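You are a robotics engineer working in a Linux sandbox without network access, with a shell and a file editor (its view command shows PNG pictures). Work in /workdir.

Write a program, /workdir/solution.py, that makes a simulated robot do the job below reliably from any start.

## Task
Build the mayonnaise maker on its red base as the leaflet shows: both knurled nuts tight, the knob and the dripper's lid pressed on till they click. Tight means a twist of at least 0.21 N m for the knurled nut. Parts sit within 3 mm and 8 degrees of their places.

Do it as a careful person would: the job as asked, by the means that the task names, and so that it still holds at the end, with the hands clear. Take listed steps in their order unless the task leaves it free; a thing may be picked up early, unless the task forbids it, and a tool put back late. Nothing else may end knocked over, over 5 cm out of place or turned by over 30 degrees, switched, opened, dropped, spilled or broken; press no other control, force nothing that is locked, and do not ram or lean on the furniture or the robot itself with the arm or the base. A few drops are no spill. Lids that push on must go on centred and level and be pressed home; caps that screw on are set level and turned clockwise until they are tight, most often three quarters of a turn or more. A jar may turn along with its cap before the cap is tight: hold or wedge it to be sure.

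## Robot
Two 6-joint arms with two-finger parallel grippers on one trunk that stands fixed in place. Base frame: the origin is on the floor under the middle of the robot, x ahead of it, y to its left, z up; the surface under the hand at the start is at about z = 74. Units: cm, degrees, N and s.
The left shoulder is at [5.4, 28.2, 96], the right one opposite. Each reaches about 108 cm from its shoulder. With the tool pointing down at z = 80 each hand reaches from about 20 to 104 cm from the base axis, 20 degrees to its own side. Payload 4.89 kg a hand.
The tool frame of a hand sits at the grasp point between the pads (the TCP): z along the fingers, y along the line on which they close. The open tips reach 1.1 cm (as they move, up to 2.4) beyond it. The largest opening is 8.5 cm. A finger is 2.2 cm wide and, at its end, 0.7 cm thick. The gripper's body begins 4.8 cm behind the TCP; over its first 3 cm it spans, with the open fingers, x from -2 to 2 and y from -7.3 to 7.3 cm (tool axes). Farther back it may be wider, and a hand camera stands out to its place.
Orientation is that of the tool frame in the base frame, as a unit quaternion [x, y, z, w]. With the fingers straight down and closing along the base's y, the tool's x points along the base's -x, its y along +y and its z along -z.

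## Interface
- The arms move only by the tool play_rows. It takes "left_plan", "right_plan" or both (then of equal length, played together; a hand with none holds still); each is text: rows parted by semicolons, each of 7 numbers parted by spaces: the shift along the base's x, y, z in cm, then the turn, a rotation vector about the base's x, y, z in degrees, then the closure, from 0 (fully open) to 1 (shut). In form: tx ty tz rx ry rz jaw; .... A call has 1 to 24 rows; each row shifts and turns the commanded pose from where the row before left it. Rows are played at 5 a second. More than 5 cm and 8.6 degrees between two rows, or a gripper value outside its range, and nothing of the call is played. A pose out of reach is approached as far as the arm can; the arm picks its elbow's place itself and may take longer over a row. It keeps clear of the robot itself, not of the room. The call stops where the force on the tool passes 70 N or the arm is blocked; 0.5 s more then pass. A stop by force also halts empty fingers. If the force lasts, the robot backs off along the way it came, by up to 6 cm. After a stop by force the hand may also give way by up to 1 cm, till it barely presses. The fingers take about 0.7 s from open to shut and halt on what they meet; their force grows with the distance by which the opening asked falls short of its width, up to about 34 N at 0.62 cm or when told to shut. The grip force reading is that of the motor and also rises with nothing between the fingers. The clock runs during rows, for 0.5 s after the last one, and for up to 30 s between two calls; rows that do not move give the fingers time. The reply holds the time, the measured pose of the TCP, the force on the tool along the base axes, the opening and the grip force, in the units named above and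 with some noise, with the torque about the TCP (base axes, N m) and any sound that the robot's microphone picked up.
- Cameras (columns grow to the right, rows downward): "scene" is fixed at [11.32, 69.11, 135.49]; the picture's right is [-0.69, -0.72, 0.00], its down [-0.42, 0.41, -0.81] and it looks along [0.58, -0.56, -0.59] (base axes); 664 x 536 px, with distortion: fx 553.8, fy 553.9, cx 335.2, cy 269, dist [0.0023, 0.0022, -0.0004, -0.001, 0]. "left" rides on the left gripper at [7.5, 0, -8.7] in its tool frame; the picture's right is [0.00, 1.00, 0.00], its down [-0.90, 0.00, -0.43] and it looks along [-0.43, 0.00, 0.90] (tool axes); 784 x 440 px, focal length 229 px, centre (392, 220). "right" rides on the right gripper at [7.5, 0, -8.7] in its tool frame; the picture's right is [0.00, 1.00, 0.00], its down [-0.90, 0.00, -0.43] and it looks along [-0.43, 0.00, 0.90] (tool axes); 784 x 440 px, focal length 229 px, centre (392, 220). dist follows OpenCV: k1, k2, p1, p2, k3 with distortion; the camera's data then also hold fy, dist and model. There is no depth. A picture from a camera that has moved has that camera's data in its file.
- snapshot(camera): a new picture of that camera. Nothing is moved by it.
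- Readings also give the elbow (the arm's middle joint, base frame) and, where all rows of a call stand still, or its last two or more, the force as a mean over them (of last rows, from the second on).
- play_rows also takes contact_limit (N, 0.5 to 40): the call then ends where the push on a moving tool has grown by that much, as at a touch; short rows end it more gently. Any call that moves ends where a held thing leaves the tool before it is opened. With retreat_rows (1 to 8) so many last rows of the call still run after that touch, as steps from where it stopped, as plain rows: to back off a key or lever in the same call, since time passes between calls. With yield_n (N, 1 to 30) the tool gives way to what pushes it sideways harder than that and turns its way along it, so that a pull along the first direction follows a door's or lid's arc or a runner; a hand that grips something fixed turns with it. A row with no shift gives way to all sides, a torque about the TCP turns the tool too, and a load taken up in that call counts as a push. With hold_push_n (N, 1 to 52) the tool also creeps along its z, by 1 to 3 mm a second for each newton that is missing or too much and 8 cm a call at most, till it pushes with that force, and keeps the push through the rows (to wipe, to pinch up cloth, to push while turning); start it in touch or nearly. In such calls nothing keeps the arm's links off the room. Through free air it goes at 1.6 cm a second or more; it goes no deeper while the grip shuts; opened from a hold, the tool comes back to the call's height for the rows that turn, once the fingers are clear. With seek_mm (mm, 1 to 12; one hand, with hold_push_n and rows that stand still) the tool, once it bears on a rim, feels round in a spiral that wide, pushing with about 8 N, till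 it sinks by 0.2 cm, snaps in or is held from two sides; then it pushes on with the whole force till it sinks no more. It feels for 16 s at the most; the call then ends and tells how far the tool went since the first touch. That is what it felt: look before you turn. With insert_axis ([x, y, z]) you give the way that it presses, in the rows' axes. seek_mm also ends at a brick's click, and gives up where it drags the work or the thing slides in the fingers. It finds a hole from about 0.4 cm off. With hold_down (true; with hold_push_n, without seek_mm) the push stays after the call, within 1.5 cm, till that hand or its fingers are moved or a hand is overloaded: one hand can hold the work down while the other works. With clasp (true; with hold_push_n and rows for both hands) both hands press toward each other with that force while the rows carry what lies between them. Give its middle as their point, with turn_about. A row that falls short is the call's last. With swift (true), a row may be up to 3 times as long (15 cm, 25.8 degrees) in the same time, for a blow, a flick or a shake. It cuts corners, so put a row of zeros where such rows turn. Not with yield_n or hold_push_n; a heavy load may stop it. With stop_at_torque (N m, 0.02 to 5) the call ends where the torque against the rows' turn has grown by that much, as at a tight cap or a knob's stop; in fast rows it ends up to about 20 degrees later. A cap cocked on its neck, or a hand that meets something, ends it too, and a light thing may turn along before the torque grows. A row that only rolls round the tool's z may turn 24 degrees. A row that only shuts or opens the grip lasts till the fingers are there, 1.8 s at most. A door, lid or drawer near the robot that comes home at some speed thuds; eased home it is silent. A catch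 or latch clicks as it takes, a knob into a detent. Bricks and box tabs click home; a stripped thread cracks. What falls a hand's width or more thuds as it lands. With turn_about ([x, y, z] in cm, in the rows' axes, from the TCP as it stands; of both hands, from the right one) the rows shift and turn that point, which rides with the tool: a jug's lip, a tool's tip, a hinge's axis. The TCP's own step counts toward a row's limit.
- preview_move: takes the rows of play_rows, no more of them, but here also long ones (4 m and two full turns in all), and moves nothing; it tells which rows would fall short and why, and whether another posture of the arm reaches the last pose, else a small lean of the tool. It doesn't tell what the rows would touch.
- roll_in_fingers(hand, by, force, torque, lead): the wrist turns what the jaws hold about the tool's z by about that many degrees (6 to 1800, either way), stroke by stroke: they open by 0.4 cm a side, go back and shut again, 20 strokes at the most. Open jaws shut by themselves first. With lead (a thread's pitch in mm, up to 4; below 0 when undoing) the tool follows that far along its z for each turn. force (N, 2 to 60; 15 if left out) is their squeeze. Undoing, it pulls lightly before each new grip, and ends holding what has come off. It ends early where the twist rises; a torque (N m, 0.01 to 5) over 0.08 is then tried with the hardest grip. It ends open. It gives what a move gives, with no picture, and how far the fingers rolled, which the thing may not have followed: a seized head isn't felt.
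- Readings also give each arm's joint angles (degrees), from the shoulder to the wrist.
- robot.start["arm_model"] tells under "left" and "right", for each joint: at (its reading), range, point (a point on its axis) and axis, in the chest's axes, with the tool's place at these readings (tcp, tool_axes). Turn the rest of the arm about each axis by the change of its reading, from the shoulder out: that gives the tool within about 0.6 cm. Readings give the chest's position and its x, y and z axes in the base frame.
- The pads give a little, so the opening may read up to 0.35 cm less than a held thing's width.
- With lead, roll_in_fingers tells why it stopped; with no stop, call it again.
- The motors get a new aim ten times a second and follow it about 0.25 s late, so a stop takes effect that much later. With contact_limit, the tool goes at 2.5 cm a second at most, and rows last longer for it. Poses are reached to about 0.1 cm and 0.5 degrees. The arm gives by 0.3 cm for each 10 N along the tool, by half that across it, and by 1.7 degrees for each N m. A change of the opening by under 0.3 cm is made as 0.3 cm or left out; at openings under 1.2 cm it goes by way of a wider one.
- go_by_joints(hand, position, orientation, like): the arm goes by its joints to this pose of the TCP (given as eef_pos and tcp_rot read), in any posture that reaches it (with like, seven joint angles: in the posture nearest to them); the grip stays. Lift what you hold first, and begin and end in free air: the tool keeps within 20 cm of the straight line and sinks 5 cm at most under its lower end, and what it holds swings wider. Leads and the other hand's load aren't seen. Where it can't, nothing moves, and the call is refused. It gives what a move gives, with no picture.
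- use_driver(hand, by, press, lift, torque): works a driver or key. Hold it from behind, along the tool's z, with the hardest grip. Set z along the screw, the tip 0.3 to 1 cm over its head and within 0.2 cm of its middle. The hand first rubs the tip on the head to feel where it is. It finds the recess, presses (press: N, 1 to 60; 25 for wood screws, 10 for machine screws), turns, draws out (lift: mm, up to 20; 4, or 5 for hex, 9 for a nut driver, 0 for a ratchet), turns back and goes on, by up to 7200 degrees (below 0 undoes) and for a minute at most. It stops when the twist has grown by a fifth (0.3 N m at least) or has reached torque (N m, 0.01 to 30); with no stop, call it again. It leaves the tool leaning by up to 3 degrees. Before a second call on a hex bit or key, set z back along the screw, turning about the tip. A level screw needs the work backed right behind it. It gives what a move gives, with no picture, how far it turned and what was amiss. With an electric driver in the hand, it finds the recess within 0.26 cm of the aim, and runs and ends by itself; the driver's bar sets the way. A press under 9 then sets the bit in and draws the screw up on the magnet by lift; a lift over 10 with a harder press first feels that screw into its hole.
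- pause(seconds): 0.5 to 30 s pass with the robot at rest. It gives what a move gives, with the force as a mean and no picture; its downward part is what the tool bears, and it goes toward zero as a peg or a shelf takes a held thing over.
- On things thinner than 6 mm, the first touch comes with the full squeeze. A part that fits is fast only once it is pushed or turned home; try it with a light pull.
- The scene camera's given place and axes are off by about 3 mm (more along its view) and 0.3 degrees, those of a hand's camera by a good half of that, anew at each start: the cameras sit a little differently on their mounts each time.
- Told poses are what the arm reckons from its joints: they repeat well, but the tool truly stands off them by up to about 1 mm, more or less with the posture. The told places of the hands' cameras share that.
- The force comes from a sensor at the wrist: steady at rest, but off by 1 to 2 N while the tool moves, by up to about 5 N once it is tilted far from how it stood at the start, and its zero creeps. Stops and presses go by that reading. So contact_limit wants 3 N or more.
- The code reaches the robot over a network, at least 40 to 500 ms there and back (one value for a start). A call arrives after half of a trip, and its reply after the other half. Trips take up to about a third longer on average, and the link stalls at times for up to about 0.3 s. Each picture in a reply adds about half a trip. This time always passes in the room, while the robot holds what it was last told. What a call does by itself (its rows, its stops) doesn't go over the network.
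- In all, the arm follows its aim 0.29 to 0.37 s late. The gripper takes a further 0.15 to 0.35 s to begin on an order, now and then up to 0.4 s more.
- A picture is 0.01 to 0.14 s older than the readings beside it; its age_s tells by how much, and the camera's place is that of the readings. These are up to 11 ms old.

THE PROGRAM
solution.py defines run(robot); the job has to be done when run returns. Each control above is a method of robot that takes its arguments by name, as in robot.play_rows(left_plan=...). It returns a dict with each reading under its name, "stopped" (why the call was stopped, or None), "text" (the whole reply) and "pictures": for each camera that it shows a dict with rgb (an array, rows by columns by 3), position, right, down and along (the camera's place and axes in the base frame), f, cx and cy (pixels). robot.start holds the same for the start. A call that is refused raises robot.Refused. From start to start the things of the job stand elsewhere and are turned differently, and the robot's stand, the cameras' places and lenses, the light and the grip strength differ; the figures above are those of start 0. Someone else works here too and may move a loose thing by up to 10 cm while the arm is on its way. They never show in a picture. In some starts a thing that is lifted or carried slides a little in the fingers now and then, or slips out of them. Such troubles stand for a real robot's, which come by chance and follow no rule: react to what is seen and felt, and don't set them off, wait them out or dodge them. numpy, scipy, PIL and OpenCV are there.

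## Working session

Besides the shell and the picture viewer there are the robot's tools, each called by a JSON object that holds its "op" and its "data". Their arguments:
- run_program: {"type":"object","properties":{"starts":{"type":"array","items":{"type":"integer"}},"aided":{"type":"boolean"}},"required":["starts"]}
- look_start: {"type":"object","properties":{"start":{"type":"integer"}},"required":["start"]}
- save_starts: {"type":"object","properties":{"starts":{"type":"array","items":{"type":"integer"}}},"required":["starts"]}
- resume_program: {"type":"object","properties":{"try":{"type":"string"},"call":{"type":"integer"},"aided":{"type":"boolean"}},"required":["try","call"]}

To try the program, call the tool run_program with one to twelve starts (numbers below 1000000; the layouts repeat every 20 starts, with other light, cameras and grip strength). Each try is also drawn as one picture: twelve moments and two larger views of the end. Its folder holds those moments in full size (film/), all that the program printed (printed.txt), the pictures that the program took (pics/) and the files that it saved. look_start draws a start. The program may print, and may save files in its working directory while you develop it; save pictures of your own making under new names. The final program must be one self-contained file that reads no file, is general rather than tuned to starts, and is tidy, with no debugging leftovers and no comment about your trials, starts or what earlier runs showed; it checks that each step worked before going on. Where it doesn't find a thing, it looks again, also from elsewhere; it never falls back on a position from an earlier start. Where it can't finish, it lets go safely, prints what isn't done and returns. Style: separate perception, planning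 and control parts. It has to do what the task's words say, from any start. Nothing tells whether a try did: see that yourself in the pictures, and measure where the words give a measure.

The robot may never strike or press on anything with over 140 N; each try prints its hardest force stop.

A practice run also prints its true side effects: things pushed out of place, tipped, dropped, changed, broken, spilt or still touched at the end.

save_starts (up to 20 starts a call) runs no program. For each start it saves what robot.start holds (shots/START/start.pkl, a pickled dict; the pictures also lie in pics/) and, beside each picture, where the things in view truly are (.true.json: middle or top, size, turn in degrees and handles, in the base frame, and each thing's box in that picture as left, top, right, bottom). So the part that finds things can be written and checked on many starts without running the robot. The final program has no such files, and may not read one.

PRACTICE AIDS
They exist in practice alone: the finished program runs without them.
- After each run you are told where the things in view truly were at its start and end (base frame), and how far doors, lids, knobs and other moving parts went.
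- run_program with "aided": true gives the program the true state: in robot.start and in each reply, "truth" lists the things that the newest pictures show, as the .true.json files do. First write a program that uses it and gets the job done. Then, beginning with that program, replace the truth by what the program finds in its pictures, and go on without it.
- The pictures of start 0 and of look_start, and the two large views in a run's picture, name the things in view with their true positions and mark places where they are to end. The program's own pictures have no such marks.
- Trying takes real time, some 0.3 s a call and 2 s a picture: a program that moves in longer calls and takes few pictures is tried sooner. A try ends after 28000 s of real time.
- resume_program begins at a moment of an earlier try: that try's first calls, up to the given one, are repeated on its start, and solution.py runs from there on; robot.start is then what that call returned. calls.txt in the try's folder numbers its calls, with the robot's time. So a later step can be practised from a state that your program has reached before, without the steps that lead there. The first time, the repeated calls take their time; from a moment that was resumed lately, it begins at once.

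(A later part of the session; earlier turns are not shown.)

View /workdir/v/a.png

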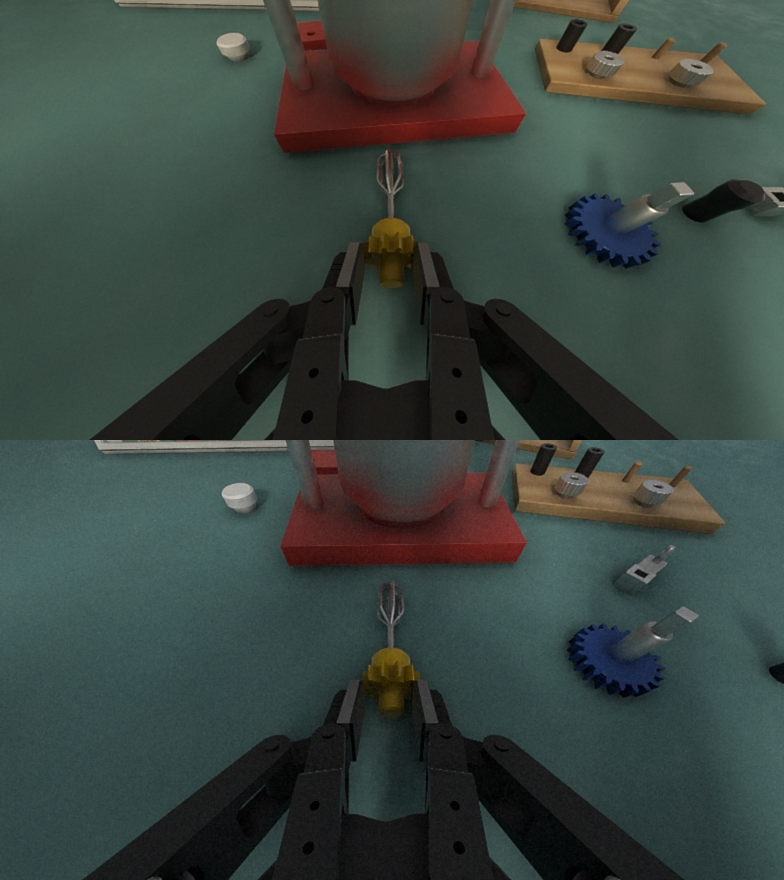

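```bash
cd /workdir && wc -l src/*.py && cat src/1_model.py
```

```text
  367 src/1_model.py
  652 src/2_vision.py
  269 src/3_plan.py
  122 src/4_control.py
  473 src/5_job.py
 1883 total
"""Builds the mayonnaise maker on its red base, step by step as the leaflet shows.

Lengths are in cm, angles in degrees, forces in N. A pose is a 4 x 4 matrix.
The frame of a part has its origin in its foot, on the axis by which it is mounted.
"""
from dataclasses import dataclass, field, replace
from functools import lru_cache
from itertools import islice, product

import cv2
import numpy as np
from scipy.ndimage import gaussian_filter1d, maximum_filter1d
from scipy.optimize import least_squares
from scipy.spatial.transform import Rotation

inv = np.linalg.inv
norm = np.linalg.norm


class Setback(Exception):
    """A step went wrong in a way that another attempt may mend."""


# ======================================================================================
# Geometry
# ======================================================================================

def frame(position=(0, 0, 0), turn=(0, 0, 0)):
    """Pose from a position and a rotation vector."""
    pose = np.eye(4)
    pose[:3, :3] = cv2.Rodrigues(np.radians(np.array(turn, float)))[0]
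    pose[:3, 3] = position
    return pose


def upright(x=0.0, y=0.0, z=0.0, yaw=0.0):
    return frame((x, y, z), (0, 0, yaw))


def transform(pose, points):
    return np.asarray(points) @ pose[:3, :3].T + pose[:3, 3]


def transform_all(poses, points):
    return points @ poses[:, :3, :3].transpose(0, 2, 1) + poses[:, None, :3, 3]


def shifted(pose, shift):
    return frame(shift) @ pose


def raised(pose, rise):
    return shifted(pose, (0, 0, rise))


def at_height(pose, z):
    return raised(pose, z - pose[2, 3])


def turn_of(pose):
    return Rotation.from_matrix(pose[:3, :3]).as_rotvec(degrees=True)


def heading(pose):
    """Yaw of a part or of a tool, read from its y axis."""
    return np.degrees(np.arctan2(-pose[0, 1], pose[1, 1]))


def pitch_of(tool):
    return np.degrees(np.arctan2(-tool[2, 0], -tool[2, 2]))


def levelled(pose):
    return upright(*pose[:3, 3], heading(pose))


def wrap(angle, period=360.0):
    return (angle + period / 2) % period - period / 2


def turned_toward(pose, yaw, period):
    """The pose turned about its own axis by whole periods, as near to a yaw as that goes."""
    turn = wrap(yaw - heading(pose))
    return pose @ upright(yaw=turn - wrap(turn, period) if period else turn)


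def tool_pose(position=(0, 0, 0), yaw=0.0, pitch=0.0, roll=0.0):
    """Fingers down, the camera behind them; a pitch swings the tips away from the camera."""
    return (upright(*position, yaw) @ frame(turn=(0, -pitch, 0)) @ frame(turn=(roll, 0, 0))
            @ frame(turn=(0, 180, 0)))


def disc(radius, z0, z1, x=0.0, y=0.0):
    """A solid is an upright prism: middle, half sizes, corner radius, bottom and top."""
    return [x, y, radius, radius, radius, z0, z1]


def slab(x0, x1, y0, y1, z0, z1):
    return [(x0 + x1) / 2, (y0 + y1) / 2, (x1 - x0) / 2, (y1 - y0) / 2, 0.0, z0, z1]


def corners(solids):
    """Points around the tops and the bottoms of solids."""
    angles = np.radians(np.arange(7.5, 360, 15))
    ring = np.c_[np.cos(angles), np.sin(angles)]
    return np.vstack([np.c_[(x, y) + np.sign(ring) * (length - radius, width - radius) + ring * radius,
                            np.full(len(ring), z)]
                      for x, y, length, width, radius, *heights in solids for z in heights])


def gaps(solids, points):
    """Signed distances of points from the sides, the tops and the bottoms of solids."""
    solids = np.asarray(solids)
    out = np.abs(points[..., None, :2] - solids[:, :2]) - solids[:, 2:4] + solids[:, 4:5]
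    side = norm(np.maximum(out, 0), axis=-1) + np.minimum(out.max(-1), 0) - solids[:, 4]
    return side, points[..., None, 2] - solids[:, 6], solids[:, 5] - points[..., None, 2]


# ======================================================================================
# The robot's hands and the kit
# ======================================================================================

TABLE = 74.0
BASE_FACING = -90.0             # the leaflet shows the maker with its dripper toward the builder
FULL_OPENING = 8.5
CAMERA_ON_TOOL = (frame((7.5, 0, -8.7)) @ frame(turn=(0, -25.5, 0)) @ frame(turn=(0, 0, 90)))


def tip_depth(opening):
    """How far the finger tips reach beyond the TCP."""
    return np.interp(opening, [0.0, 1.7, 2.5, 3.4, 5.1, 6.8, 8.5],
                     [2.38, 2.40, 2.37, 2.28, 2.04, 1.65, 1.05])


def hand_section(opening, rise):
    """The gripper at a height above its tips: its inner and outer half width, and its half thickness."""
    half = opening / 2
    outer = np.interp(rise, [2.0, 3.7, 4.5, 8.0, 10.5, 12.0],
                      [half + 0.75, half + 1.4, half + 3.1, max(half + 3.1, 6.3), 6.3, 4.3])
    return np.where(rise < tip_depth(opening) + 4.7, half, -0.01), outer, np.interp(rise, [3.7, 4.5, 9.5, 10.5], [1.1, 2.0, 2.0, 3.8])


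@dataclass
class Grip:
    """How a kind of part is taken: across which width, how high above its foot and where."""
    width: float
    height: float
    spots: tuple = ()           # (x, y, yaw of the tool); a round part has none
    offset: float = 0.0         # of a round part: from its axis along the closing line
    pitches: tuple = (0, 10, 20, 28, 35)
    room: float = 2.0           # how much wider the fingers are opened
    band: np.ndarray = None     # of a fallen part: the ends of the line on which fingers that close along y take it
    rolls: tuple = (0,)         # how far the hand may be turned about that line


@dataclass(eq=False)
class Kind:
    name: str
    solids: list
    grip: Grip = None
    period: float = 0.0         # the turn after which it looks the same; 0 if round
    hang: float = 0.0           # of a part that cannot stand: how far it reaches down through the rack

    @property
    def whole(self):
        return self

    @property
    def height(self):
        return max(solid[6] for solid in self.solids)

    @property
    def keyed(self):
        """Whether it matters how it is turned."""
        return self.period >= 90


ROD_X = 8.5
BASE = Kind("base", [slab(-10.5, 10.5, -6.5, 6.5, 0, 2.2), disc(0.4, 2.2, 16.6, -ROD_X),
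                     disc(0.4, 2.2, 16.6, ROD_X)], period=180)
BOWL = Kind("bowl", [disc(5.5, 0, 8.2)], Grip(0.4, 6.0, offset=5.4, pitches=(0,)))
PILLAR = Kind("pillar", [disc(0.9, 0, 8.5)], Grip(1.75, 6.8))
DECK = Kind("deck", [slab(-5, 5, -5.8, 5.4, 0, 1.2), slab(-10, 10, -1.8, 1.8, 0, 1.2),
                     disc(0.4, 1.2, 2.1, 0, 2.2)],
            Grip(3.6, 0.2, ((-6.4, 0, 180), (6.4, 0, 0)), pitches=(0, 10)), 360)
BEATER = Kind("beater", [disc(0.8, 0, 2.0), disc(1.12, 2.0, 8.9), disc(1.7, 8.9, 9.9), disc(0.7, 9.9, 11.25)],
              Grip(1.4, 10.0), 30, hang=8.9)
GEAR = Kind("gear", [disc(2.7, 0, 1.0), disc(0.68, 1.0, 3.7),
                     slab(-0.38, 0.38, -0.38, 0.38, 3.7, 5.1)], Grip(1.4, 1.6), 90)
SPACER = Kind("spacer", [disc(0.9, 0, 2.5)], Grip(1.75, 0.6))
BRIDGE = Kind("bridge", [slab(-10, 10, -1.8, 3.6, 0, 1.0)],
              Grip(5.4, 0.2, tuple((x, 0.9, yaw) for x in (0, -3, 3, -6, 6) for yaw in (0, 180)),
                   pitches=(0, 10), room=1.2), 360)
NUT = Kind("nut", [disc(1.4, 0, 1.6)], Grip(2.75, 0.3, pitches=(0,)))
DRIPPER = Kind("dripper", [disc(0.45, 0, 2.0), disc(1.6, 2.0, 6.6)], Grip(3.2, 4.4), hang=2.0)
LID = Kind("lid", [disc(1.3, 0, 0.8), disc(1.6, 0.8, 1.9)], Grip(3.2, 0.8, pitches=(0, 10)))
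CRANK = Kind("crank", [slab(-0.85, 0.85, -0.85, 0.85, 0, 1.4), slab(0.85, 4.15, -0.7, 0.7, 0, 1.0),
                       disc(0.25, 1.0, 2.4, 3.4)],
             Grip(1.7, 0.25, ((0, 0, 0), (0, 0, 180)), pitches=(0, 10)), 360)
KNOB = Kind("knob", [disc(0.8, 0, 1.6), disc(0.95, 1.6, 3.2)], Grip(1.85, 1.2))

TRAY = Kind("tray", [slab(-10, 10, -4.75, 4.75, 0, 1.2)], period=180)
PEG = Kind("peg", [disc(0.3, 0, 3.2)])
RACK = Kind("rack", [slab(-8.5, 8.5, -3, 3, 0, 10)], period=180)
SHEET = Kind("leaflet", [slab(0.54 * z, 40, -28, 28, 0, z + 3) for z in range(0, 28, 3)])
ROOM = Kind("table and wall", [slab(0, 130, -90, 90, -3, 0), slab(102, 130, -90, 90, 0, 99)])
KEPT_ON = {PILLAR: TRAY, SPACER: TRAY, NUT: TRAY, BEATER: RACK, DRIPPER: RACK}
PLATFORMS = (TRAY, RACK, BASE, DECK, BRIDGE)


@dataclass(eq=False)
class Posture(Kind):
    """A way in which a part may come to lie when it falls. Its frame is level, on the ground under it."""
    part: Kind = None
    lean: np.ndarray = None     # the pose of the part in that frame
    tilt: float = 0.0           # how far the part is tipped over about y
    spare_grips: list = None    # good enough to fetch it out of a corner

    @property
    def whole(self):
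        return self.part

    def resting(self, tilt):
        """The pose of its frame where the part is tipped to another tilt and set on the ground."""
        turned = frame(turn=(0, tilt - self.tilt, 0))
        return raised(turned, -transform(turned @ self.lean, corners(self.part.solids))[:, 2].min())


def tumbled(kind, tilts, *grips, first=np.eye(4)):
    """The postures of a part that is turned in some way first, and then tipped over by several angles."""
    postures = []
    for tilt in tilts:
        lean = frame(turn=(0, tilt, 0)) @ first
        points = transform(lean, corners(kind.solids))
        middle = transform(lean, np.mean(grips[0].band, axis=0)) if kind.hang else (points.min(0) + points.max(0)) / 2
        lean = shifted(lean, -np.r_[middle[:2], points[:, 2].min()])
        boxes = [transform(lean, corners([solid])) for solid in kind.solids]
        solids = [slab(*np.c_[box.min(0), box.max(0)].ravel()) for box in boxes]
        period = 0 if tilt % 180 == 0 and not kind.keyed else 360
        grip, *spare = (replace(grip, band=transform(lean, grip.band)) for grip in grips)
        postures.append(Posture(kind.name, solids, grip, period, 0.0, kind, lean, tilt, spare))
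    return postures


def across(width, z0, z1, pitches=(0, -15, 15, 30, -30)):
    """A grip across a round stretch of a fallen part."""
    return Grip(width, 0.0, pitches=pitches, room=1.4, band=[(0, 0, z0), (0, 0, z1)],
                rolls=(0, -14, 14, -28, 28))


CRANK_ENDS = replace(across(5.0, 0, 0), band=[(1.65, -0.7, 0.75), (1.65, 0.7, 0.75)], rolls=(0,))
POSTURES = {
    PILLAR: [PILLAR] + tumbled(PILLAR, (55, 75, 90), across(1.75, 5.0, 8.0), across(1.75, 3.0, 5.5),
                               across(1.75, 1.0, 3.5)),
    BEATER: [BEATER] + tumbled(BEATER, (60, 85), across(1.4, 10.0, 11.25), across(0.4, 5.2, 7.1, (0,)),
                    across(3.3, 8.6, 10.2)),
    GEAR: [GEAR] + tumbled(GEAR, (121,), across(5.3, 0.0, 1.0)),
    SPACER: tumbled(SPACER, (0, 90), across(1.75, 0.2, 2.4)),
    NUT: tumbled(NUT, (0, 45, 90, 135, 180), across(2.75, 0.5, 1.6)),
    DRIPPER: [DRIPPER] + tumbled(DRIPPER, (60, 90, 180), across(3.2, 4.4, 6.5), across(3.2, 2.2, 4.4)),
    LID: tumbled(LID, (0, 60, 90, 135, 180), across(3.2, 0.8, 1.9)),
    CRANK: [CRANK] + tumbled(CRANK, (60, 90), CRANK_ENDS, first=upright(yaw=90))
    + tumbled(CRANK, (60, 90), CRANK_ENDS, first=upright(yaw=-90))
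    + tumbled(CRANK, (180,), CRANK_ENDS, first=upright(yaw=90) @ frame(turn=(0, 14, 0))),
    KNOB: tumbled(KNOB, (0, 87, 180), across(1.85, 1.9, 3.0)),
}


@dataclass(eq=False)
class Step:
    """One part going onto its host: its seat, and the height at which it first meets its guide."""
    kind: Kind
    host: Kind
    seat: tuple
    entry: float
    proud: float = 0.0          # how far above its seat it stays till it is screwed or pressed home


LEAFLET = [
    Step(BOWL, BASE, (0, 0, 1.6), 2.2),
    Step(PILLAR, BASE, (-ROD_X, 0, 2.2), 16.6),
    Step(PILLAR, BASE, (ROD_X, 0, 2.2), 16.6),
    Step(DECK, BASE, (0, 0, 10.7), 16.6),
    Step(BEATER, DECK, (-2.2, -1.2, -7.7), 1.2),
    Step(BEATER, DECK, (2.2, -1.2, -7.7), 1.2),
    Step(GEAR, DECK, (0, 2.2, 1.2), 2.2),
    Step(SPACER, BASE, (-ROD_X, 0, 11.9), 16.6),
    Step(SPACER, BASE, (ROD_X, 0, 11.9), 16.6),
    Step(BRIDGE, BASE, (0, 0, 14.4), 17.0),
    Step(NUT, BASE, (-ROD_X, 0, 15.4), 16.6, 0.7),
    Step(NUT, BASE, (ROD_X, 0, 15.4), 16.6, 0.7),
    Step(DRIPPER, DECK, (0, -4.4, -0.8), 1.2),
    Step(LID, DRIPPER, (0, 0, 5.8), 6.6, 0.1),
    Step(CRANK, GEAR, (0, 0, 3.7), 5.1),
    Step(KNOB, CRANK, (3.4, 0, 1.0), 2.4, 0.15),
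]


@dataclass(eq=False)
class Item:
    """One real part, and what is known of where it is."""
    kind: Kind
    pose: np.ndarray
    mounted: bool = False
    doubtful: bool = False      # it may have fallen, and has not been looked at closely since
    bad_grasps: list = field(default_factory=list)

    @property
    def fallen(self):
        return self.kind is not self.kind.whole

    @property
    def top(self):
        return self.pose[2, 3] + self.kind.height

    def straighten(self, within):
        """Counts a fallen part as standing again if it leans by less than an angle."""
        if self.fallen and (self.pose @ self.kind.lean)[2, 2] > np.cos(np.radians(within)):
            self.kind, self.pose = self.kind.whole, levelled(self.pose @ self.kind.lean)


@dataclass
class World:
    items: list = field(default_factory=list)
    fixtures: list = field(default_factory=list)

    def lacks(self, kind):
        return sum(step.kind is kind for step in LEAFLET) > sum(item.kind.whole is kind for item in self.items)

    def loose(self, kind):
        return [item for item in self.items if item.kind.whole is kind and not item.mounted]

    def mounted(self, kind):
        return next(item for item in self.items if item.kind is kind and item.mounted)

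    def others(self, item):
        return [other for other in self.items if other is not item]

    def obstacles(self, item):
        return self.others(item) + self.fixtures

    def ground(self, points, without=None):
        """The height of what a part would stand on at some places."""
        level = np.full(points.shape[:-1], TABLE)
        for item in self.obstacles(without):
            if item.kind in PLATFORMS:
                plates = [solid for solid in item.kind.solids if solid[4] == 0]
                over = gaps(plates, transform(inv(levelled(item.pose)), points))[0].min(-1) < 0
                level[over] = np.maximum(level[over], item.pose[2, 3] + plates[0][6])
        return level

    def skyline(self, without=None):
        return max((other.top for other in self.obstacles(without) if other.kind is not SHEET),
                   default=TABLE + BASE.height)

    def move_built(self, base_pose):
        change = base_pose @ inv(self.mounted(BASE).pose)
        for item in self.items:
            if item.mounted:
                item.pose = change @ item.pose

    def seat(self, step):
        """The level pose in which a part ends, straight under the mouth of its guide."""
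        host = self.mounted(step.host).pose
        mouth = transform(host, (*step.seat[:2], step.entry))
        return upright(*mouth[:2], transform(host, step.seat)[2], heading(host))
```

```bash
cd /workdir && cat src/2_vision.py
```

```text
# ======================================================================================
# Perception: what the parts look like
# ======================================================================================

@dataclass(frozen=True)
class Colour:
    """A colour as log red/green, log blue/green and log brightness against the table's."""
    middle: tuple
    spread: tuple
    contrast: tuple = None      # the mix of channels that drops at its edges, if one always does
    ragged: int = 1             # on a toothed outline: for how many points the tip of a tooth stands

    def likeness(self, rgb):
        red, green, blue = np.moveaxis(np.log(np.maximum(rgb, 0) + 0.05), -1, 0)
        shade = (red - green, blue - green, np.log(np.maximum(rgb.mean(-1), 0) + 0.05))
        distance = sum(((value - middle) / spread) ** 2
                       for value, middle, spread in zip(shade, self.middle, self.spread))
        return 1 / (1 + distance ** 3)


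TABLE_TINT = np.array([0.74, 1.0, 0.98])
RED = Colour((1.0, 0.0, -0.3), (0.65, 0.5, 2.0), (1.0, -1.0, 0.0))
BLUE = Colour((-0.4, 0.6, -0.3), (0.55, 0.4, 2.0), (0.0, -1.0, 1.0))
YELLOW = Colour((0.2, -1.4, 0.0), (0.45, 0.85, 2.0), (0.25, 0.75, -1.0))
OCHRE = Colour((0.25, -1.0, -0.5), (0.5, 0.85, 2.5))
GREEN = Colour((-0.75, -0.7, -0.8), (0.6, 0.48, 2.5), (-0.5, 1.0, -0.5))
WOOD = Colour((0.22, -0.34, 0.1), (0.22, 0.22, 1.5))
WHITE = Colour((0.0, 0.0, 0.6), (0.18, 0.2, 0.85))
SHADED = Colour((0.0, 0.0, 0.1), (0.2, 0.22, 1.5))
PAPER = Colour((0.0, 0.0, 0.1), (0.2, 0.22, 1.5), (2.0, -1.0, -1.0))
STEEL = Colour((0.0, 0.0, 0.4), (0.18, 0.2, 1.1))
DULL = Colour((0.0, 0.0, -0.7), (0.2, 0.25, 1.0))
BLACK = Colour((0.0, 0.0, -1.4), (0.6, 0.6, 0.95), (-0.4, -0.4, -0.4))


def circle(radius, x=0.0, y=0.0):
    angles = np.linspace(0, 2 * np.pi, int(np.clip(radius * 36, 20, 120)), endpoint=False)
    return np.c_[x + radius * np.cos(angles), y + radius * np.sin(angles)]


def polygon(corners, spacing):
    corners = np.array(corners, float)
    return np.vstack([np.linspace(start, end, int(norm(end - start) / spacing) + 1, endpoint=False)
                      for start, end in zip(corners, np.roll(corners, -1, 0))])


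def rectangle(x0, x1, y0, y1, spacing):
    return polygon([(x0, y0), (x1, y0), (x1, y1), (x0, y1)], spacing)


def cog(teeth, root, tip):
    flanks = ((root, -0.3), (tip, -0.11), (tip, 0.11), (root, 0.3))
    return polygon([transform(upright(yaw=(tooth + share) * 360 / teeth), (radius, 0, 0))[:2]
                    for tooth in range(teeth) for radius, share in flanks], 0.3)


@dataclass
class Rim:
    """A level edge of a part: around a top face, around a hole in it, or around a foot."""
    role: str
    loop: np.ndarray            # counter-clockwise
    z: float
    colour: Colour

    def __post_init__(self):
        ahead = np.roll(self.loop, -1, 0) - self.loop
        self.points = np.c_[self.loop + ahead / 2, np.full(len(ahead), self.z)]
        self.along = np.c_[ahead / norm(ahead, axis=1, keepdims=True), np.zeros(len(ahead))]
        self.along *= -1 if self.role == "hole" else 1
        self.outward = np.cross(self.along, (0, 0, 1))

    def shows(self, eye):
        """Where it stands out for an eye in the part's frame; creases do on mirroring metal only."""
        facing = ((eye - self.points) * self.outward).sum(1) > 0
        if self.role == "foot":
            return facing
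        return ~facing | (self.colour in (STEEL, DULL))


def walls(loop, z0, z1, colour):
    return [Rim("top", loop, z1, colour), Rim("foot", loop, z0, colour)]


DECK_OUTLINE = [(-5, -5.8), (5, -5.8), (5, -1.8), (10, -1.8), (10, 1.8), (5, 1.8), (5, 5.4),
                (-5, 5.4), (-5, 1.8), (-10, 1.8), (-10, -1.8), (-5, -1.8)]
DECK_HOLES = [(1.22, -2.2, -1.2), (1.22, 2.2, -1.2), (0.52, 0, -4.4), (0.47, -ROD_X, 0), (0.47, ROD_X, 0)]
BRIDGE_HOLES = [(0.75, 0, 2.2), (0.47, -ROD_X, 0), (0.47, ROD_X, 0)]

# The first rim of a kind bounds the face by which it is searched for.
RIMS = {
    "base": walls(rectangle(-10.5, 10.5, -6.5, 6.5, 0.4), 0.1, 2.1, RED)
    + [Rim("top", circle(0.38, x), 16.57, STEEL) for x in (-ROD_X, ROD_X)],
    "bowl": [Rim("top", circle(5.45), 8.25, DULL)],
    "pillar": [Rim("top", circle(0.91), 8.5, STEEL), Rim("hole", circle(0.45), 8.48, STEEL)],
    "deck": walls(polygon(DECK_OUTLINE, 0.4), 0.05, 1.15, WHITE)
    + [Rim("hole", circle(*hole), 1.15, WHITE) for hole in DECK_HOLES],
    "beater": walls(cog(12, 1.2, 1.7), 8.95, 9.9, YELLOW)
    + [Rim("top", circle(0.67), 11.25, OCHRE), Rim("foot", circle(1.15), 7.68, YELLOW)],
    "gear": walls(cog(20, 2.2, 2.7), 0.0, 0.95, BLUE)
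    + [Rim("top", rectangle(-0.4, 0.4, -0.4, 0.4, 0.07), 5.05, STEEL)],
    "spacer": walls(circle(0.9), 0.05, 2.45, BLACK),
    "bridge": walls(rectangle(-10, 10, -1.8, 3.6, 0.4), 0.05, 0.95, RED)
    + [Rim("hole", circle(*hole), 0.95, RED) for hole in BRIDGE_HOLES],
    "nut": [Rim("top", circle(1.38), 1.58, STEEL), Rim("hole", circle(0.43), 1.58, STEEL)],
    "dripper": walls(circle(1.59), 2.15, 6.6, GREEN),
    "lid": walls(circle(1.6), 0.9, 1.75, WHITE),
    "crank": [Rim("top", rectangle(0.7, 4.17, -0.74, 0.74, 0.15), 0.95, STEEL),
              Rim("top", rectangle(-0.85, 0.85, -0.85, 0.85, 0.15), 1.38, STEEL),
              Rim("hole", rectangle(-0.44, 0.44, -0.44, 0.44, 0.15), 1.38, STEEL),
              Rim("top", circle(0.21, 3.4), 2.4, STEEL)],
    "knob": [Rim("top", circle(0.95), 2.95, BLACK), Rim("foot", circle(0.8), 0.1, BLACK)],
    "tray": walls(rectangle(-10, 10, -4.75, 4.75, 0.4), 0.05, 1.15, WOOD),
    "rack": walls(rectangle(-8.5, 8.5, -3, 3, 0.4), 0.05, 9.95, WOOD),
    "leaflet": [Rim("foot", rectangle(0, 1, -20, 20, 0.8), 0.1, PAPER)],
}
# Convex lumps that make up a part, where its solids are not close enough to its shape.
LUMPS = {
    "beater": [(replace(YELLOW, ragged=7), [disc(1.68, 8.95, 9.9)]), (YELLOW, [disc(1.15, 7.68, 8.95)]),
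               (YELLOW, [disc(0.67, 9.9, 11.25)]), (STEEL, [disc(0.2, 4.6, 7.68)])],
    "gear": [(replace(BLUE, ragged=7), [disc(2.68, 0, 1.0)]), (SHADED, GEAR.solids[1:2]), (SHADED, GEAR.solids[2:])],
    "nut": [(SHADED, [disc(1.38, 0.5, 1.6)]), (SHADED, [disc(0.8, 0, 0.5)])],
    "lid": [(SHADED, [disc(1.45, 0.8, 1.9), disc(1.58, 0.9, 1.7)]), (SHADED, [disc(1.1, 0, 0.8), disc(1.22, 0.2, 0.8)])],
    "crank": [(SHADED, [solid]) for solid in CRANK.solids],
    "knob": [(BLACK, [disc(0.8, 1.5, 3.2), disc(0.95, 2.0, 2.95)]), (BLACK, [disc(0.8, 0, 1.5)])],
}


class Rims:
    """The look of a part that stands upright."""

    def __init__(self, kind):
        self.kind, self.rims = kind, RIMS[kind.name]
        self.colour, self.z, self.marks = self.rims[0].colour, self.rims[0].z, self.rims[0].points[::8]
        self.faces = [(rim.role, rim.points) for rim in self.rims if rim.role != "foot" and abs(rim.z - self.z) < 0.5]

    def contours(self, eye):
        """The points, directions and colour of each edge that shows to an eye in the part's frame."""
        for rim in self.rims:
            shown = rim.shows(eye) & ~covered(rim.points, eye, Item(self.kind, np.eye(4)))
            yield rim.points[shown], rim.along[shown], rim.colour


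class Silhouette:
    """The look of a part in any posture: the outline of its lumps."""
    SPACING = 0.15

    def __init__(self, posture):
        lumps = LUMPS.get(posture.name) or [(RIMS[posture.name][0].colour, [solid]) for solid in posture.part.solids]
        self.lumps = [(colour, transform(posture.lean, corners(solids))) for colour, solids in lumps]
        self.colour, self.marks = lumps[0][0], np.vstack([points[::6] for _, points in self.lumps])
        self.stepped = posture.part in (NUT, LID)       # only the step between their lumps tells which way up they are
        self.z = np.mean([points[:, 2].mean() for colour, points in self.lumps if colour.middle == self.colour.middle])
        self.faces = [("top", self._outline(points, np.array([0, 0, 1e3])))
                      for colour, points in self.lumps if colour.middle == self.colour.middle]

    @staticmethod
    def _shadow(points, eye):
        return ((points - eye)[:, :2] * eye[2] / (eye[2] - points[:, 2:])).astype(np.float32)

    def _outline(self, points, eye):
        return points[cv2.convexHull(self._shadow(points, eye), returnPoints=False).ravel()]

    def contours(self, eye):
        outlines = [(colour, self._outline(points, eye), norm(points.mean(0) - eye)) for colour, points in self.lumps]
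        for colour, outline, distance in outlines:
            ahead = np.roll(outline, -1, 0) - outline
            lengths = np.r_[0, np.cumsum(norm(ahead, axis=1))]
            stations = np.arange(0.05, lengths[-1], self.SPACING)
            side = np.searchsorted(lengths, stations) - 1
            along = ahead[side] / norm(ahead[side], axis=1, keepdims=True)
            points = outline[side] + along * (stations - lengths[side])[:, None]
            others = [self._shadow(other, eye) for _, other, its_distance in outlines
                      if other is not outline and (its_distance < distance or not self.stepped)]
            shown = np.array([all(cv2.pointPolygonTest(other, spot.tolist(), True) < -0.06 for other in others)
                              for spot in self._shadow(points, eye)])
            shown &= norm(np.cross(along, points - eye), axis=1) > 0.4 * norm(points - eye, axis=1)
            yield points[shown], along[shown], colour


@lru_cache(maxsize=None)
def look_of(kind):
    return Rims(kind) if kind is kind.whole else Silhouette(kind)


# ======================================================================================
# Perception: pictures and measurements
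# ======================================================================================

@dataclass
class Camera:
    """A hand camera: how it sits on the tool, and the colour that the table has in it."""
    mount: np.ndarray = field(default_factory=CAMERA_ON_TOOL.copy)
    table: np.ndarray = None
    calibrated: bool = False


@lru_cache(maxsize=64)
def hand_depths(opening, focal, centre, shape):
    """For each pixel, the depth at which the robot's own hand blocks the view."""
    columns, rows = np.meshgrid(np.arange(0, shape[1], 2), np.arange(0, shape[0], 2))
    rays = np.dstack([(columns - centre[0]) / focal, (rows - centre[1]) / focal, np.ones(rows.shape)])
    depths = np.full(rows.shape, np.inf, np.float32)
    for depth in np.arange(15.0, 2.0, -0.2):
        x, y, z = np.moveaxis(transform(CAMERA_ON_TOOL, rays * depth), -1, 0)
        rise = tip_depth(opening) - z
        inner, outer, thick = hand_section(opening, rise)
        depths[(rise > 0) & (np.abs(x) < thick) & (np.abs(y) > inner) & (np.abs(y) < outer)] = depth
    return cv2.resize(cv2.erode(depths, np.ones((3, 3))), shape[::-1], interpolation=cv2.INTER_NEAREST)


class View:
    """One picture of a hand camera, balanced so that grey things are grey."""

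    def __init__(self, camera, picture, tcp, opening):
        self.camera = camera
        self.load = None        # the item in the fingers, where it hides what is looked at
        self.focal = float(picture["f"])
        self.centre = (picture["cx"] - 0.5, picture["cy"] - 0.5)
        axes = np.array([picture["right"], picture["down"], picture["along"]], float).T
        turn = Rotation.from_matrix(axes @ CAMERA_ON_TOOL[:3, :3].T)
        self.tool = frame(tcp, turn.as_rotvec(degrees=True))
        rgb = cv2.GaussianBlur(np.asarray(picture["rgb"], np.float32), (0, 0), 0.6)
        if camera.table is None:
            camera.table = np.median(rgb[:len(rgb) // 2].reshape(-1, 3), axis=0)
        self.rgb = rgb * (TABLE_TINT / camera.table).astype(np.float32)
        self.hand = hand_depths(round(opening, 1), self.focal, self.centre, rgb.shape[:2])

    @property
    def pose(self):
        return self.tool @ self.camera.mount

    def project(self, points, mount=None):
        local = transform(inv(self.pose if mount is None else self.tool @ mount), points)
        return local[..., :2] / np.maximum(local[..., 2:], 0.1) * self.focal + self.centre

    def sees(self, points):
        """Which points are in the picture and not behind the hand."""
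        pixels = np.round(self.project(points)).astype(int)
        inner = np.clip(pixels, 4, np.array(self.hand.shape[::-1]) - 5)
        depth = transform(inv(self.pose), points)[..., 2]
        return (pixels == inner).all(-1) & (depth > 2) & (depth < self.hand[inner[..., 1], inner[..., 0]])

    def sample(self, pixels):
        return cv2.remap(self.rgb, pixels.astype(np.float32), None, cv2.INTER_LINEAR,
                         borderMode=cv2.BORDER_REPLICATE)


def covered(points, eye, item):
    """Which points an item hides from an eye."""
    points, eye = transform(inv(item.pose), points), transform(inv(item.pose), eye)
    hidden = np.zeros(len(points), bool)
    for solid in item.kind.solids:
        heights = np.linspace(np.clip(points[:, 2] + 0.25, solid[5], None), solid[6], 24).T
        shares = (heights - points[:, 2:]) / (eye[2] - points[:, 2:])
        beside = gaps([solid], points[:, None] + shares[..., None] * (eye - points)[:, None])[0]
        hidden |= (beside.min((1, 2)) < -0.02) & (points[:, 2] + 0.25 < solid[6])
    return hidden


class Trace:
    """The edges that one picture shows along the rims of a part at a supposed pose."""
    STEP = 0.5

    def __init__(self, view, kind, pose, reach, blockers=()):
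        self.view = view
        eye = view.pose[:3, 3]
        edges, directions, colours = zip(*look_of(kind).contours(transform(inv(pose), eye)))
        points = np.vstack(edges)
        places = transform(pose, points)
        keep = view.sees(places)
        for item in [*blockers, view.load] if view.load else blockers:
            keep[keep] = ~covered(places[keep], eye, item)
        self.rim = np.repeat(np.arange(len(edges)), [len(edge) for edge in edges])[keep]
        self.points, self.pixels = points[keep], view.project(places[keep])
        ahead = self.points + 0.01 * np.vstack(directions)[keep]
        along = view.project(transform(pose, ahead)) - self.pixels
        self.normals = along[:, ::-1] * [-1, 1] / norm(along, axis=1, keepdims=True)
        self.offsets = np.arange(-np.ceil(reach), np.ceil(reach) + 0.1, self.STEP)
        self.slope = np.zeros((len(self.points), len(self.offsets)))
        self.strength = self.slope.copy()
        for index in np.unique(self.rim):
            self._scan(self.rim == index, colours[index])

    def _scan(self, chosen, colour):
        offsets = np.arange(self.offsets[0] - 2, self.offsets[-1] + 2.1, self.STEP)
        rgb = self.view.sample(self.pixels[chosen, None] + offsets[:, None] * self.normals[chosen, None])
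        drop = rgb[:, 2:-6] - rgb[:, 6:-2]
        slope = norm(drop, axis=-1) * 0.6 if colour.contrast is None else np.maximum(drop @ colour.contrast, 0)
        contrast = slope / (rgb[:, 4:-4].mean(-1) + 0.3)
        strength = contrast ** 2 / (contrast ** 2 + 0.06 ** 2) * colour.likeness(rgb[:, :-8])
< truncated lines 292-332 >
...f.shares, default=0.0)

    @property
    def mean_support(self):
        return sum(self.shares) / max(len(self.shares), 1)


EDGE_NOISE = 0.5
FEW_POINTS = 15
SCATTER = np.vstack([np.zeros(6), np.random.default_rng(0).uniform(-2, 2, (1500, 6))])


def scattered(pose, spread):
    """Many poses around one, within twice the spreads of its own shifts and turns."""
    changes = np.tile(np.eye(4), (len(SCATTER), 1, 1))
    changes[:, :3, 3] = SCATTER[:, :3] * spread[:3]
    changes[:, :3, :3] = Rotation.from_rotvec(SCATTER[:, 3:] * spread[3:], degrees=True).as_matrix()
    return pose @ changes


def vote(kind, guess, views, spread):
    """The pose around a guess that most edges agree with, and their share."""
    poses = scattered(guess, spread)
    votes, count = np.zeros(len(poses)), FEW_POINTS
    for view in views:
        marks = transform_all(poses[:60], look_of(kind).marks)
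        strays = norm(view.project(marks) - view.project(marks[0]), axis=-1)[:, view.sees(marks[0])]
        reach = min(strays.max(initial=0.0), 30.0) + 2
        trace = Trace(view, kind, guess, reach)
        votes, count = votes + trace.votes(poses, 0.5 + reach / 12), count + len(trace.points)
    return poses[votes.argmax()], votes.max() / count


def settle(traces, misses, state):
    """Least squares that stray edges do not pull on; the state is in units of its spreads."""
    weight = np.concatenate([trace.weight for trace in traces])

    def costs(state):
        scaled = np.concatenate(misses(state)) / EDGE_NOISE
        return np.r_[np.sign(scaled) * np.sqrt(weight * np.log1p(scaled ** 2)), state]

    return least_squares(costs, state, method="lm", max_nfev=200).x


def rate(pose, traces, misses):
    shares = [np.mean(trace.weight * (np.abs(miss) < 0.9))
              for trace, miss in zip(traces, misses) if len(miss) >= FEW_POINTS]
    return Fit(pose, shares, sum(len(miss) for miss in misses))


def fit(kind, guesses, views, spread, blockers=()):
    """Moves the best of some guesses onto the edges in some views."""
    spread = np.array(spread, float)
    polls = [vote(kind, guess, views, spread) for guess in guesses]
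    best = int(np.argmax([share for _, share in polls]))
    change = inv(guesses[best]) @ vote(kind, polls[best][0], views, spread / 3)[0]
    state = np.r_[change[:3, 3] / spread[:3], turn_of(change) / spread[3:], 0.0]

    def pose_of(state):
        return guesses[best] @ frame(*(state[:6] * spread).reshape(2, 3))

    def misses(state):
        swell = 0.25 * state[6]
        return [trace.misses(pose_of(state)) - swell for trace in traces]

    for reach in (3, 2, 2):
        pose = pose_of(state)
        traces = [Trace(view, kind, pose, reach, blockers).match() for view in views]
        state = settle(traces, misses, state)
    return rate(pose_of(state), traces, misses(state))


def calibrate(camera, base, views):
    """Finds how a camera sits on its tool, and with it the base, from views of the base."""
    spread = np.array([0.15, 0.15, 0.25, 0.2, 0.2, 0.2, 1.0, 1.0, 0.05, 2.0, 0.3])

    def poses(state):
        values = state * spread
        return frame(values[:3]) @ CAMERA_ON_TOOL @ frame(turn=values[3:6]), base @ upright(*values[6:10])

    def misses(state):
        mount, pose = poses(state)
        return [trace.misses(pose, mount) - state[10] * spread[10] for trace in traces]

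    state = np.zeros(len(spread))
    for reach in (8, 4, 2):
        camera.mount, pose = poses(state)
        traces = [Trace(view, BASE, pose, reach).match() for view in views]
        state = settle(traces, misses, state)
    camera.mount, pose = poses(state)
    return rate(pose, traces, misses(state))


# Spreads of a part's shifts (x, y, z) and turns (about x, y, z) from where it is expected.
VAGUE = (0.8, 1.8, 0.05, 0.01, 0.01, 3.0)
SOUGHT = (0.7, 0.7, 0.06, 0.01, 0.01, 2.0)
ROUGH = (0.25, 0.25, 0.06, 0.01, 0.01, 2.0)
CLOSE = (0.1, 0.1, 0.12, 0.01, 0.01, 1.5)
KNOWN = (0.1, 0.1, 0.1, 0.01, 0.01, 0.2)
LEANING = (0.1, 0.1, 0.12, 2.5, 2.5, 1.5)
LEANING_ARM = (0.08, 0.08, 0.1, 0.5, 1.0, 1.5)
GRIPPED = (0.1, 0.1, 0.02, 0.05, 0.05, 1.5)
SLID = (0.03, 0.03, 0.2, 0.1, 0.1, 0.5)
TWISTED = (0.2, 0.2, 0.3, 3.0, 3.0, 3.0)
FALLEN = (0.45, 0.45, 0.06, 0.3, 1.0, 10.0)
STRAYED = (0.2, 0.2, 0.05, 0.1, 0.3, 2.0)
ASKEW = (0.3, 0.3, 0.55, 3.0, 7.0, 5.0)
FOOT_LINE = (1.5, 0.01, 0.05, 0.01, 0.01, 2.5)
FAINT, SURE = 0.2, 0.35


def measure(item, views, spread, blockers=()):
    """Fits an item near its known pose; a cog is tried at every turn."""
    period = item.kind.period
    yaws = sorted(np.arange(-period / 2, period / 2, 3.0), key=abs) if 0 < period <= 90 else [0]
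    near = [other for other in blockers if norm(other.pose[:2, 3] - item.pose[:2, 3]) < 20 and other.kind is not SHEET]
    return fit(item.kind, [item.pose @ upright(yaw=yaw) for yaw in yaws], views, spread, near)


def measure_held(kind, pose, view):
    """Fits a part in the fingers, which may have slid down from the pose it had in them."""
    guesses = [raised(pose, -slide) for slide in (0.0, 0.5, 1.0, 1.5, 2.0, -0.5)]
    slid = fit(kind, guesses, [view], SLID)
    if slid.support > 0.55:
        return slid
    twisted = fit(kind, guesses, [view], TWISTED)
    return twisted if twisted.support > max(slid.support + 0.25, 0.55) else slid


# ======================================================================================
# Perception: searching the table
# ======================================================================================

CELL = 0.2
WORKPLACE = ((25.0, 101.0), (-55.0, 62.0))
LEAFLET_STAND = (84.0, 33.0)
SEARCH_ORDER = (BRIDGE, DECK, BOWL, GEAR, BEATER, DRIPPER, PILLAR, NUT, LID, CRANK, KNOB, SPACER)


@lru_cache(maxsize=None)
def template(kind, yaw):
    """Weights that reward a part's colour on its top face, and punish it around it and in its holes."""
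    outlines = look_of(kind).faces
    half = int((max(norm(points[:, :2], axis=1).max() for _, points in outlines) + 1.2) / CELL)
    faces = {role: np.zeros((2 * half + 1, 2 * half + 1), np.uint8) for role in ("top", "hole")}
    for role, points in outlines:
        cells = transform(upright(yaw=yaw), points)[:, 1::-1] / CELL + half
        cv2.fillPoly(faces[role], [np.round(cells * 16).astype(np.int32)], 1, shift=4)
    inside, holes = faces["top"] > faces["hole"], cv2.erode(faces["hole"], np.ones((2, 2)))
    away = cv2.distanceTransform(1 - faces["top"], cv2.DIST_L2, 3) * CELL
    around = (away > 0.25) & (away < 1.0)
    return inside / inside.sum() - 0.8 * around / around.sum() - 0.4 * holes / max(holes.sum(), 1)


def likeness_from_above(colour, points, views):
    """How much some points have a colour; the views that look straight down on them count most."""
    total, weights = 0.0, 1e-3
    for view in views:
        rays = view.pose[:3, 3] - points
        weight = view.sees(points) * (rays[..., 2] / norm(rays, axis=-1)) ** 6
        total, weights = total + weight * colour.likeness(view.sample(view.project(points))), weights + weight
    return total / weights


def terrain(world, area=WORKPLACE, without=None):
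    """A grid of points on the table or on the flat things on it; it sinks where no part can be."""
    xs, ys = (np.arange(*span, CELL) for span in area)
    grid = np.dstack([*np.meshgrid(xs, ys, indexing="ij"), np.zeros((len(xs), len(ys)))])
    grid[..., 2] = world.ground(grid, without)
    for sheet in (item for item in world.fixtures if item.kind is SHEET):
        grid[gaps(SHEET.solids[:1], transform(inv(sheet.pose), grid))[0][..., 0] < 0, 2] = TABLE - 1.0
    return grid


def candidates(kind, views, ground):
    """Scores and poses at which the top face of a part seems to be, the best first."""
    look, feet = look_of(kind), ground - (0, 0, kind.hang)
    likeness = likeness_from_above(look.colour, feet + (0, 0, look.z), views).astype(np.float32)
    yaws = np.arange(0, kind.period, 4 if kind is kind.whole else 10) if kind.period > 90 else np.zeros(1)
    scores = np.array([cv2.filter2D(likeness, -1, template(kind, yaw)) for yaw in yaws])
    best = scores.max(0) * (feet[..., 2] > TABLE - 0.5)
    peaks = np.argwhere((best >= cv2.dilate(best, np.ones((11, 11)))) & (best > 0.25))
    return [(best[i, j], upright(*feet[i, j], yaws[scores[:, i, j].argmax()]))
            for i, j in sorted(peaks, key=lambda peak: -best[tuple(peak)])[:10]]


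def views_of(item, views):
    """The two views that look most steeply down on an item."""
    top = transform(item.pose, [(0, 0, look_of(item.kind).z)])
    return sorted((view for view in views if view.sees(top)[0]),
                  key=lambda view: norm(view.pose[:2, 3] - top[0, :2]))[:2]


def rough_fit(item, views, others, spread=ROUGH):
    chosen = views_of(item, views)
    return measure(item, chosen, spread, others) if chosen else Fit(item.pose, [], 0)


def overlaps(item, other):
    """Whether an item would be inside another one, or is only a hole in it."""
    if other.kind is PEG or other.kind is RACK and item.kind.hang:
        return False
    middle = transform(inv(other.pose) @ item.pose, [(0, 0, item.kind.height / 2)])
    beside, above, below = gaps(other.kind.solids, middle)
    depth = np.maximum(above, below) - item.kind.height / 2 + 0.5
    in_hole = any(cv2.pointPolygonTest(points[:, :2].astype(np.float32), middle[0, :2].tolist(), True) > -0.2
                  for role, points in look_of(other.kind).faces if role == "hole")
    return in_hole or bool((np.maximum(beside, depth) < 0.2).any())


def possible(item, known):
    sunk = transform(item.pose, corners(item.kind.solids))[:, 2].min() < TABLE - 0.9
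    return not sunk and not any(overlaps(item, other) for other in known)


def search(kinds, views, known, ground, spread=SOUGHT, level=None):
    """The likeliest part of some kinds that is not one of the known items, and how likely it is."""
    best, most = None, 0.9
    for kind in kinds:
        for score, pose in candidates(kind, views, ground):
            if (score + 1.0 < most or not possible(Item(kind, pose), known)
                    or level is not None and abs(pose[2, 3] + kind.hang - level) > 0.5):
                continue
            found = rough_fit(Item(kind, pose), views, known, spread)
            item = Item(kind, found.pose)
            if found.mean_support > FAINT and score + found.mean_support > most and possible(item, known):
                best, most = item, score + found.mean_support
    return best, most


def identify(item, views, world):
    """Finds from close views how a part lies that may have fallen; tells whether it is there at all."""
    area = [(middle - 7.0, middle + 7.0) for middle in item.pose[:2, 3]]
    ground, known, kind = terrain(world, area, item), world.obstacles(item), item.kind.whole
    best, most = None, 0.0
    for posture in POSTURES.get(kind, [kind]):
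        poses = [pose for _, pose in candidates(posture, views, ground) if possible(Item(posture, pose), known)]
        poses = poses[:2] + [item.pose] * (item.kind is posture)
        for guess in [pose @ upright(yaw=yaw) for pose in poses for yaw in (0, 180)[:1 + (posture.period == 360)]]:
            for spread, handicap in ((FALLEN, 0.0), (ASKEW, 0.1)):
                found = measure(Item(posture, guess), views, spread, known)
                evidence = (found.mean_support - handicap - SURE) * found.count
                if found.support > FAINT and evidence > most and possible(Item(posture, found.pose), known):
                    best, most = Item(posture, found.pose), evidence
    if best is None:
        return False
    item.kind, item.pose = best.kind, best.pose
    item.straighten(5.0)
    return True


def find_base(world, views):
    """Puts the base into the world, or moves it and all that is built on it to where it is now."""
    built = [item for item in world.items if item.mounted]
    if built:
        found = max((measure(built[0], [view], ROUGH, built[1:]) for view in views),
                    key=lambda found: found.support * found.count)
        if found.support > 0.6 and found.count > 60:
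            if norm(found.pose[:2, 3] - built[0].pose[:2, 3]) > 0.3:
                world.move_built(at_height(found.pose, built[0].pose[2, 3]))
            return
    base, _ = search([BASE], views, [], terrain(World()))
    if base is None:
        raise Setback("the base is not to be seen")
    facing = heading(built[0].pose) if built else BASE_FACING
    pose = turned_toward(base.pose, facing, BASE.period)
    if built:
        world.move_built(pose)
    else:
        world.items.append(Item(BASE, pose, mounted=True))


def find_fixtures(world, views):
    """Finds the leaflet, the tray and the rack; the tray's pegs go along with it."""
    sheet = Item(SHEET, upright(*LEAFLET_STAND, TABLE))
    found = [Item(SHEET, rough_fit(sheet, views, world.items, FOOT_LINE).pose)]
    for kind in (TRAY, RACK):
        fixture, _ = search([kind], views, found, terrain(World()), VAGUE)
        earlier = next((item for item in world.fixtures if item.kind is kind), None)
        if not (fixture or earlier):
            raise Setback(f"the {kind.name} is not to be seen")
        found.append(fixture or earlier)
    world.fixtures = found + [item for item in world.fixtures if item.kind is PEG]


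def find_part(world, views, kind, false_leads):
    """Searches for a part in any place and posture."""
    known, ground = world.obstacles(None) + false_leads, terrain(world)
    standing, likelihood = search([kind], views, known, ground)
    if likelihood > 1.45:
        return standing
    fallen, other_likelihood = search(POSTURES.get(kind, [kind]), views, known, ground, ASKEW)
    return fallen if standing is None or other_likelihood > likelihood + 0.15 else standing


def find_kit(world, views):
    """Finds the parts as they are laid out at first: upright on the table, the tray or the rack."""
    for kind in SEARCH_ORDER:
        level = TABLE + (KEPT_ON[kind].height if kind in KEPT_ON else 0.0)
        while world.lacks(kind):
            item, _ = search([kind], views, world.obstacles(None), terrain(world), level=level)
            if item is None:
                break
            world.items.append(item)
            if kind in (PILLAR, SPACER):
                world.fixtures.append(Item(PEG, at_height(item.pose, TABLE)))


def take_stock(world, views):
    """Keeps the loose parts that are still where they were; the first time, it finds them all."""
    find_base(world, views)
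    find_fixtures(world, views)
    earlier, world.items = world.items, [item for item in world.items if item.mounted]
    if len(earlier) == 1:
        find_kit(world, views)
    for item in earlier:
        if not item.mounted:
            found = rough_fit(item, views, [other for other in earlier if other is not item] + world.fixtures)
            if found.mean_support > 0.55:
                item.pose = found.pose
                world.items.append(item)
```

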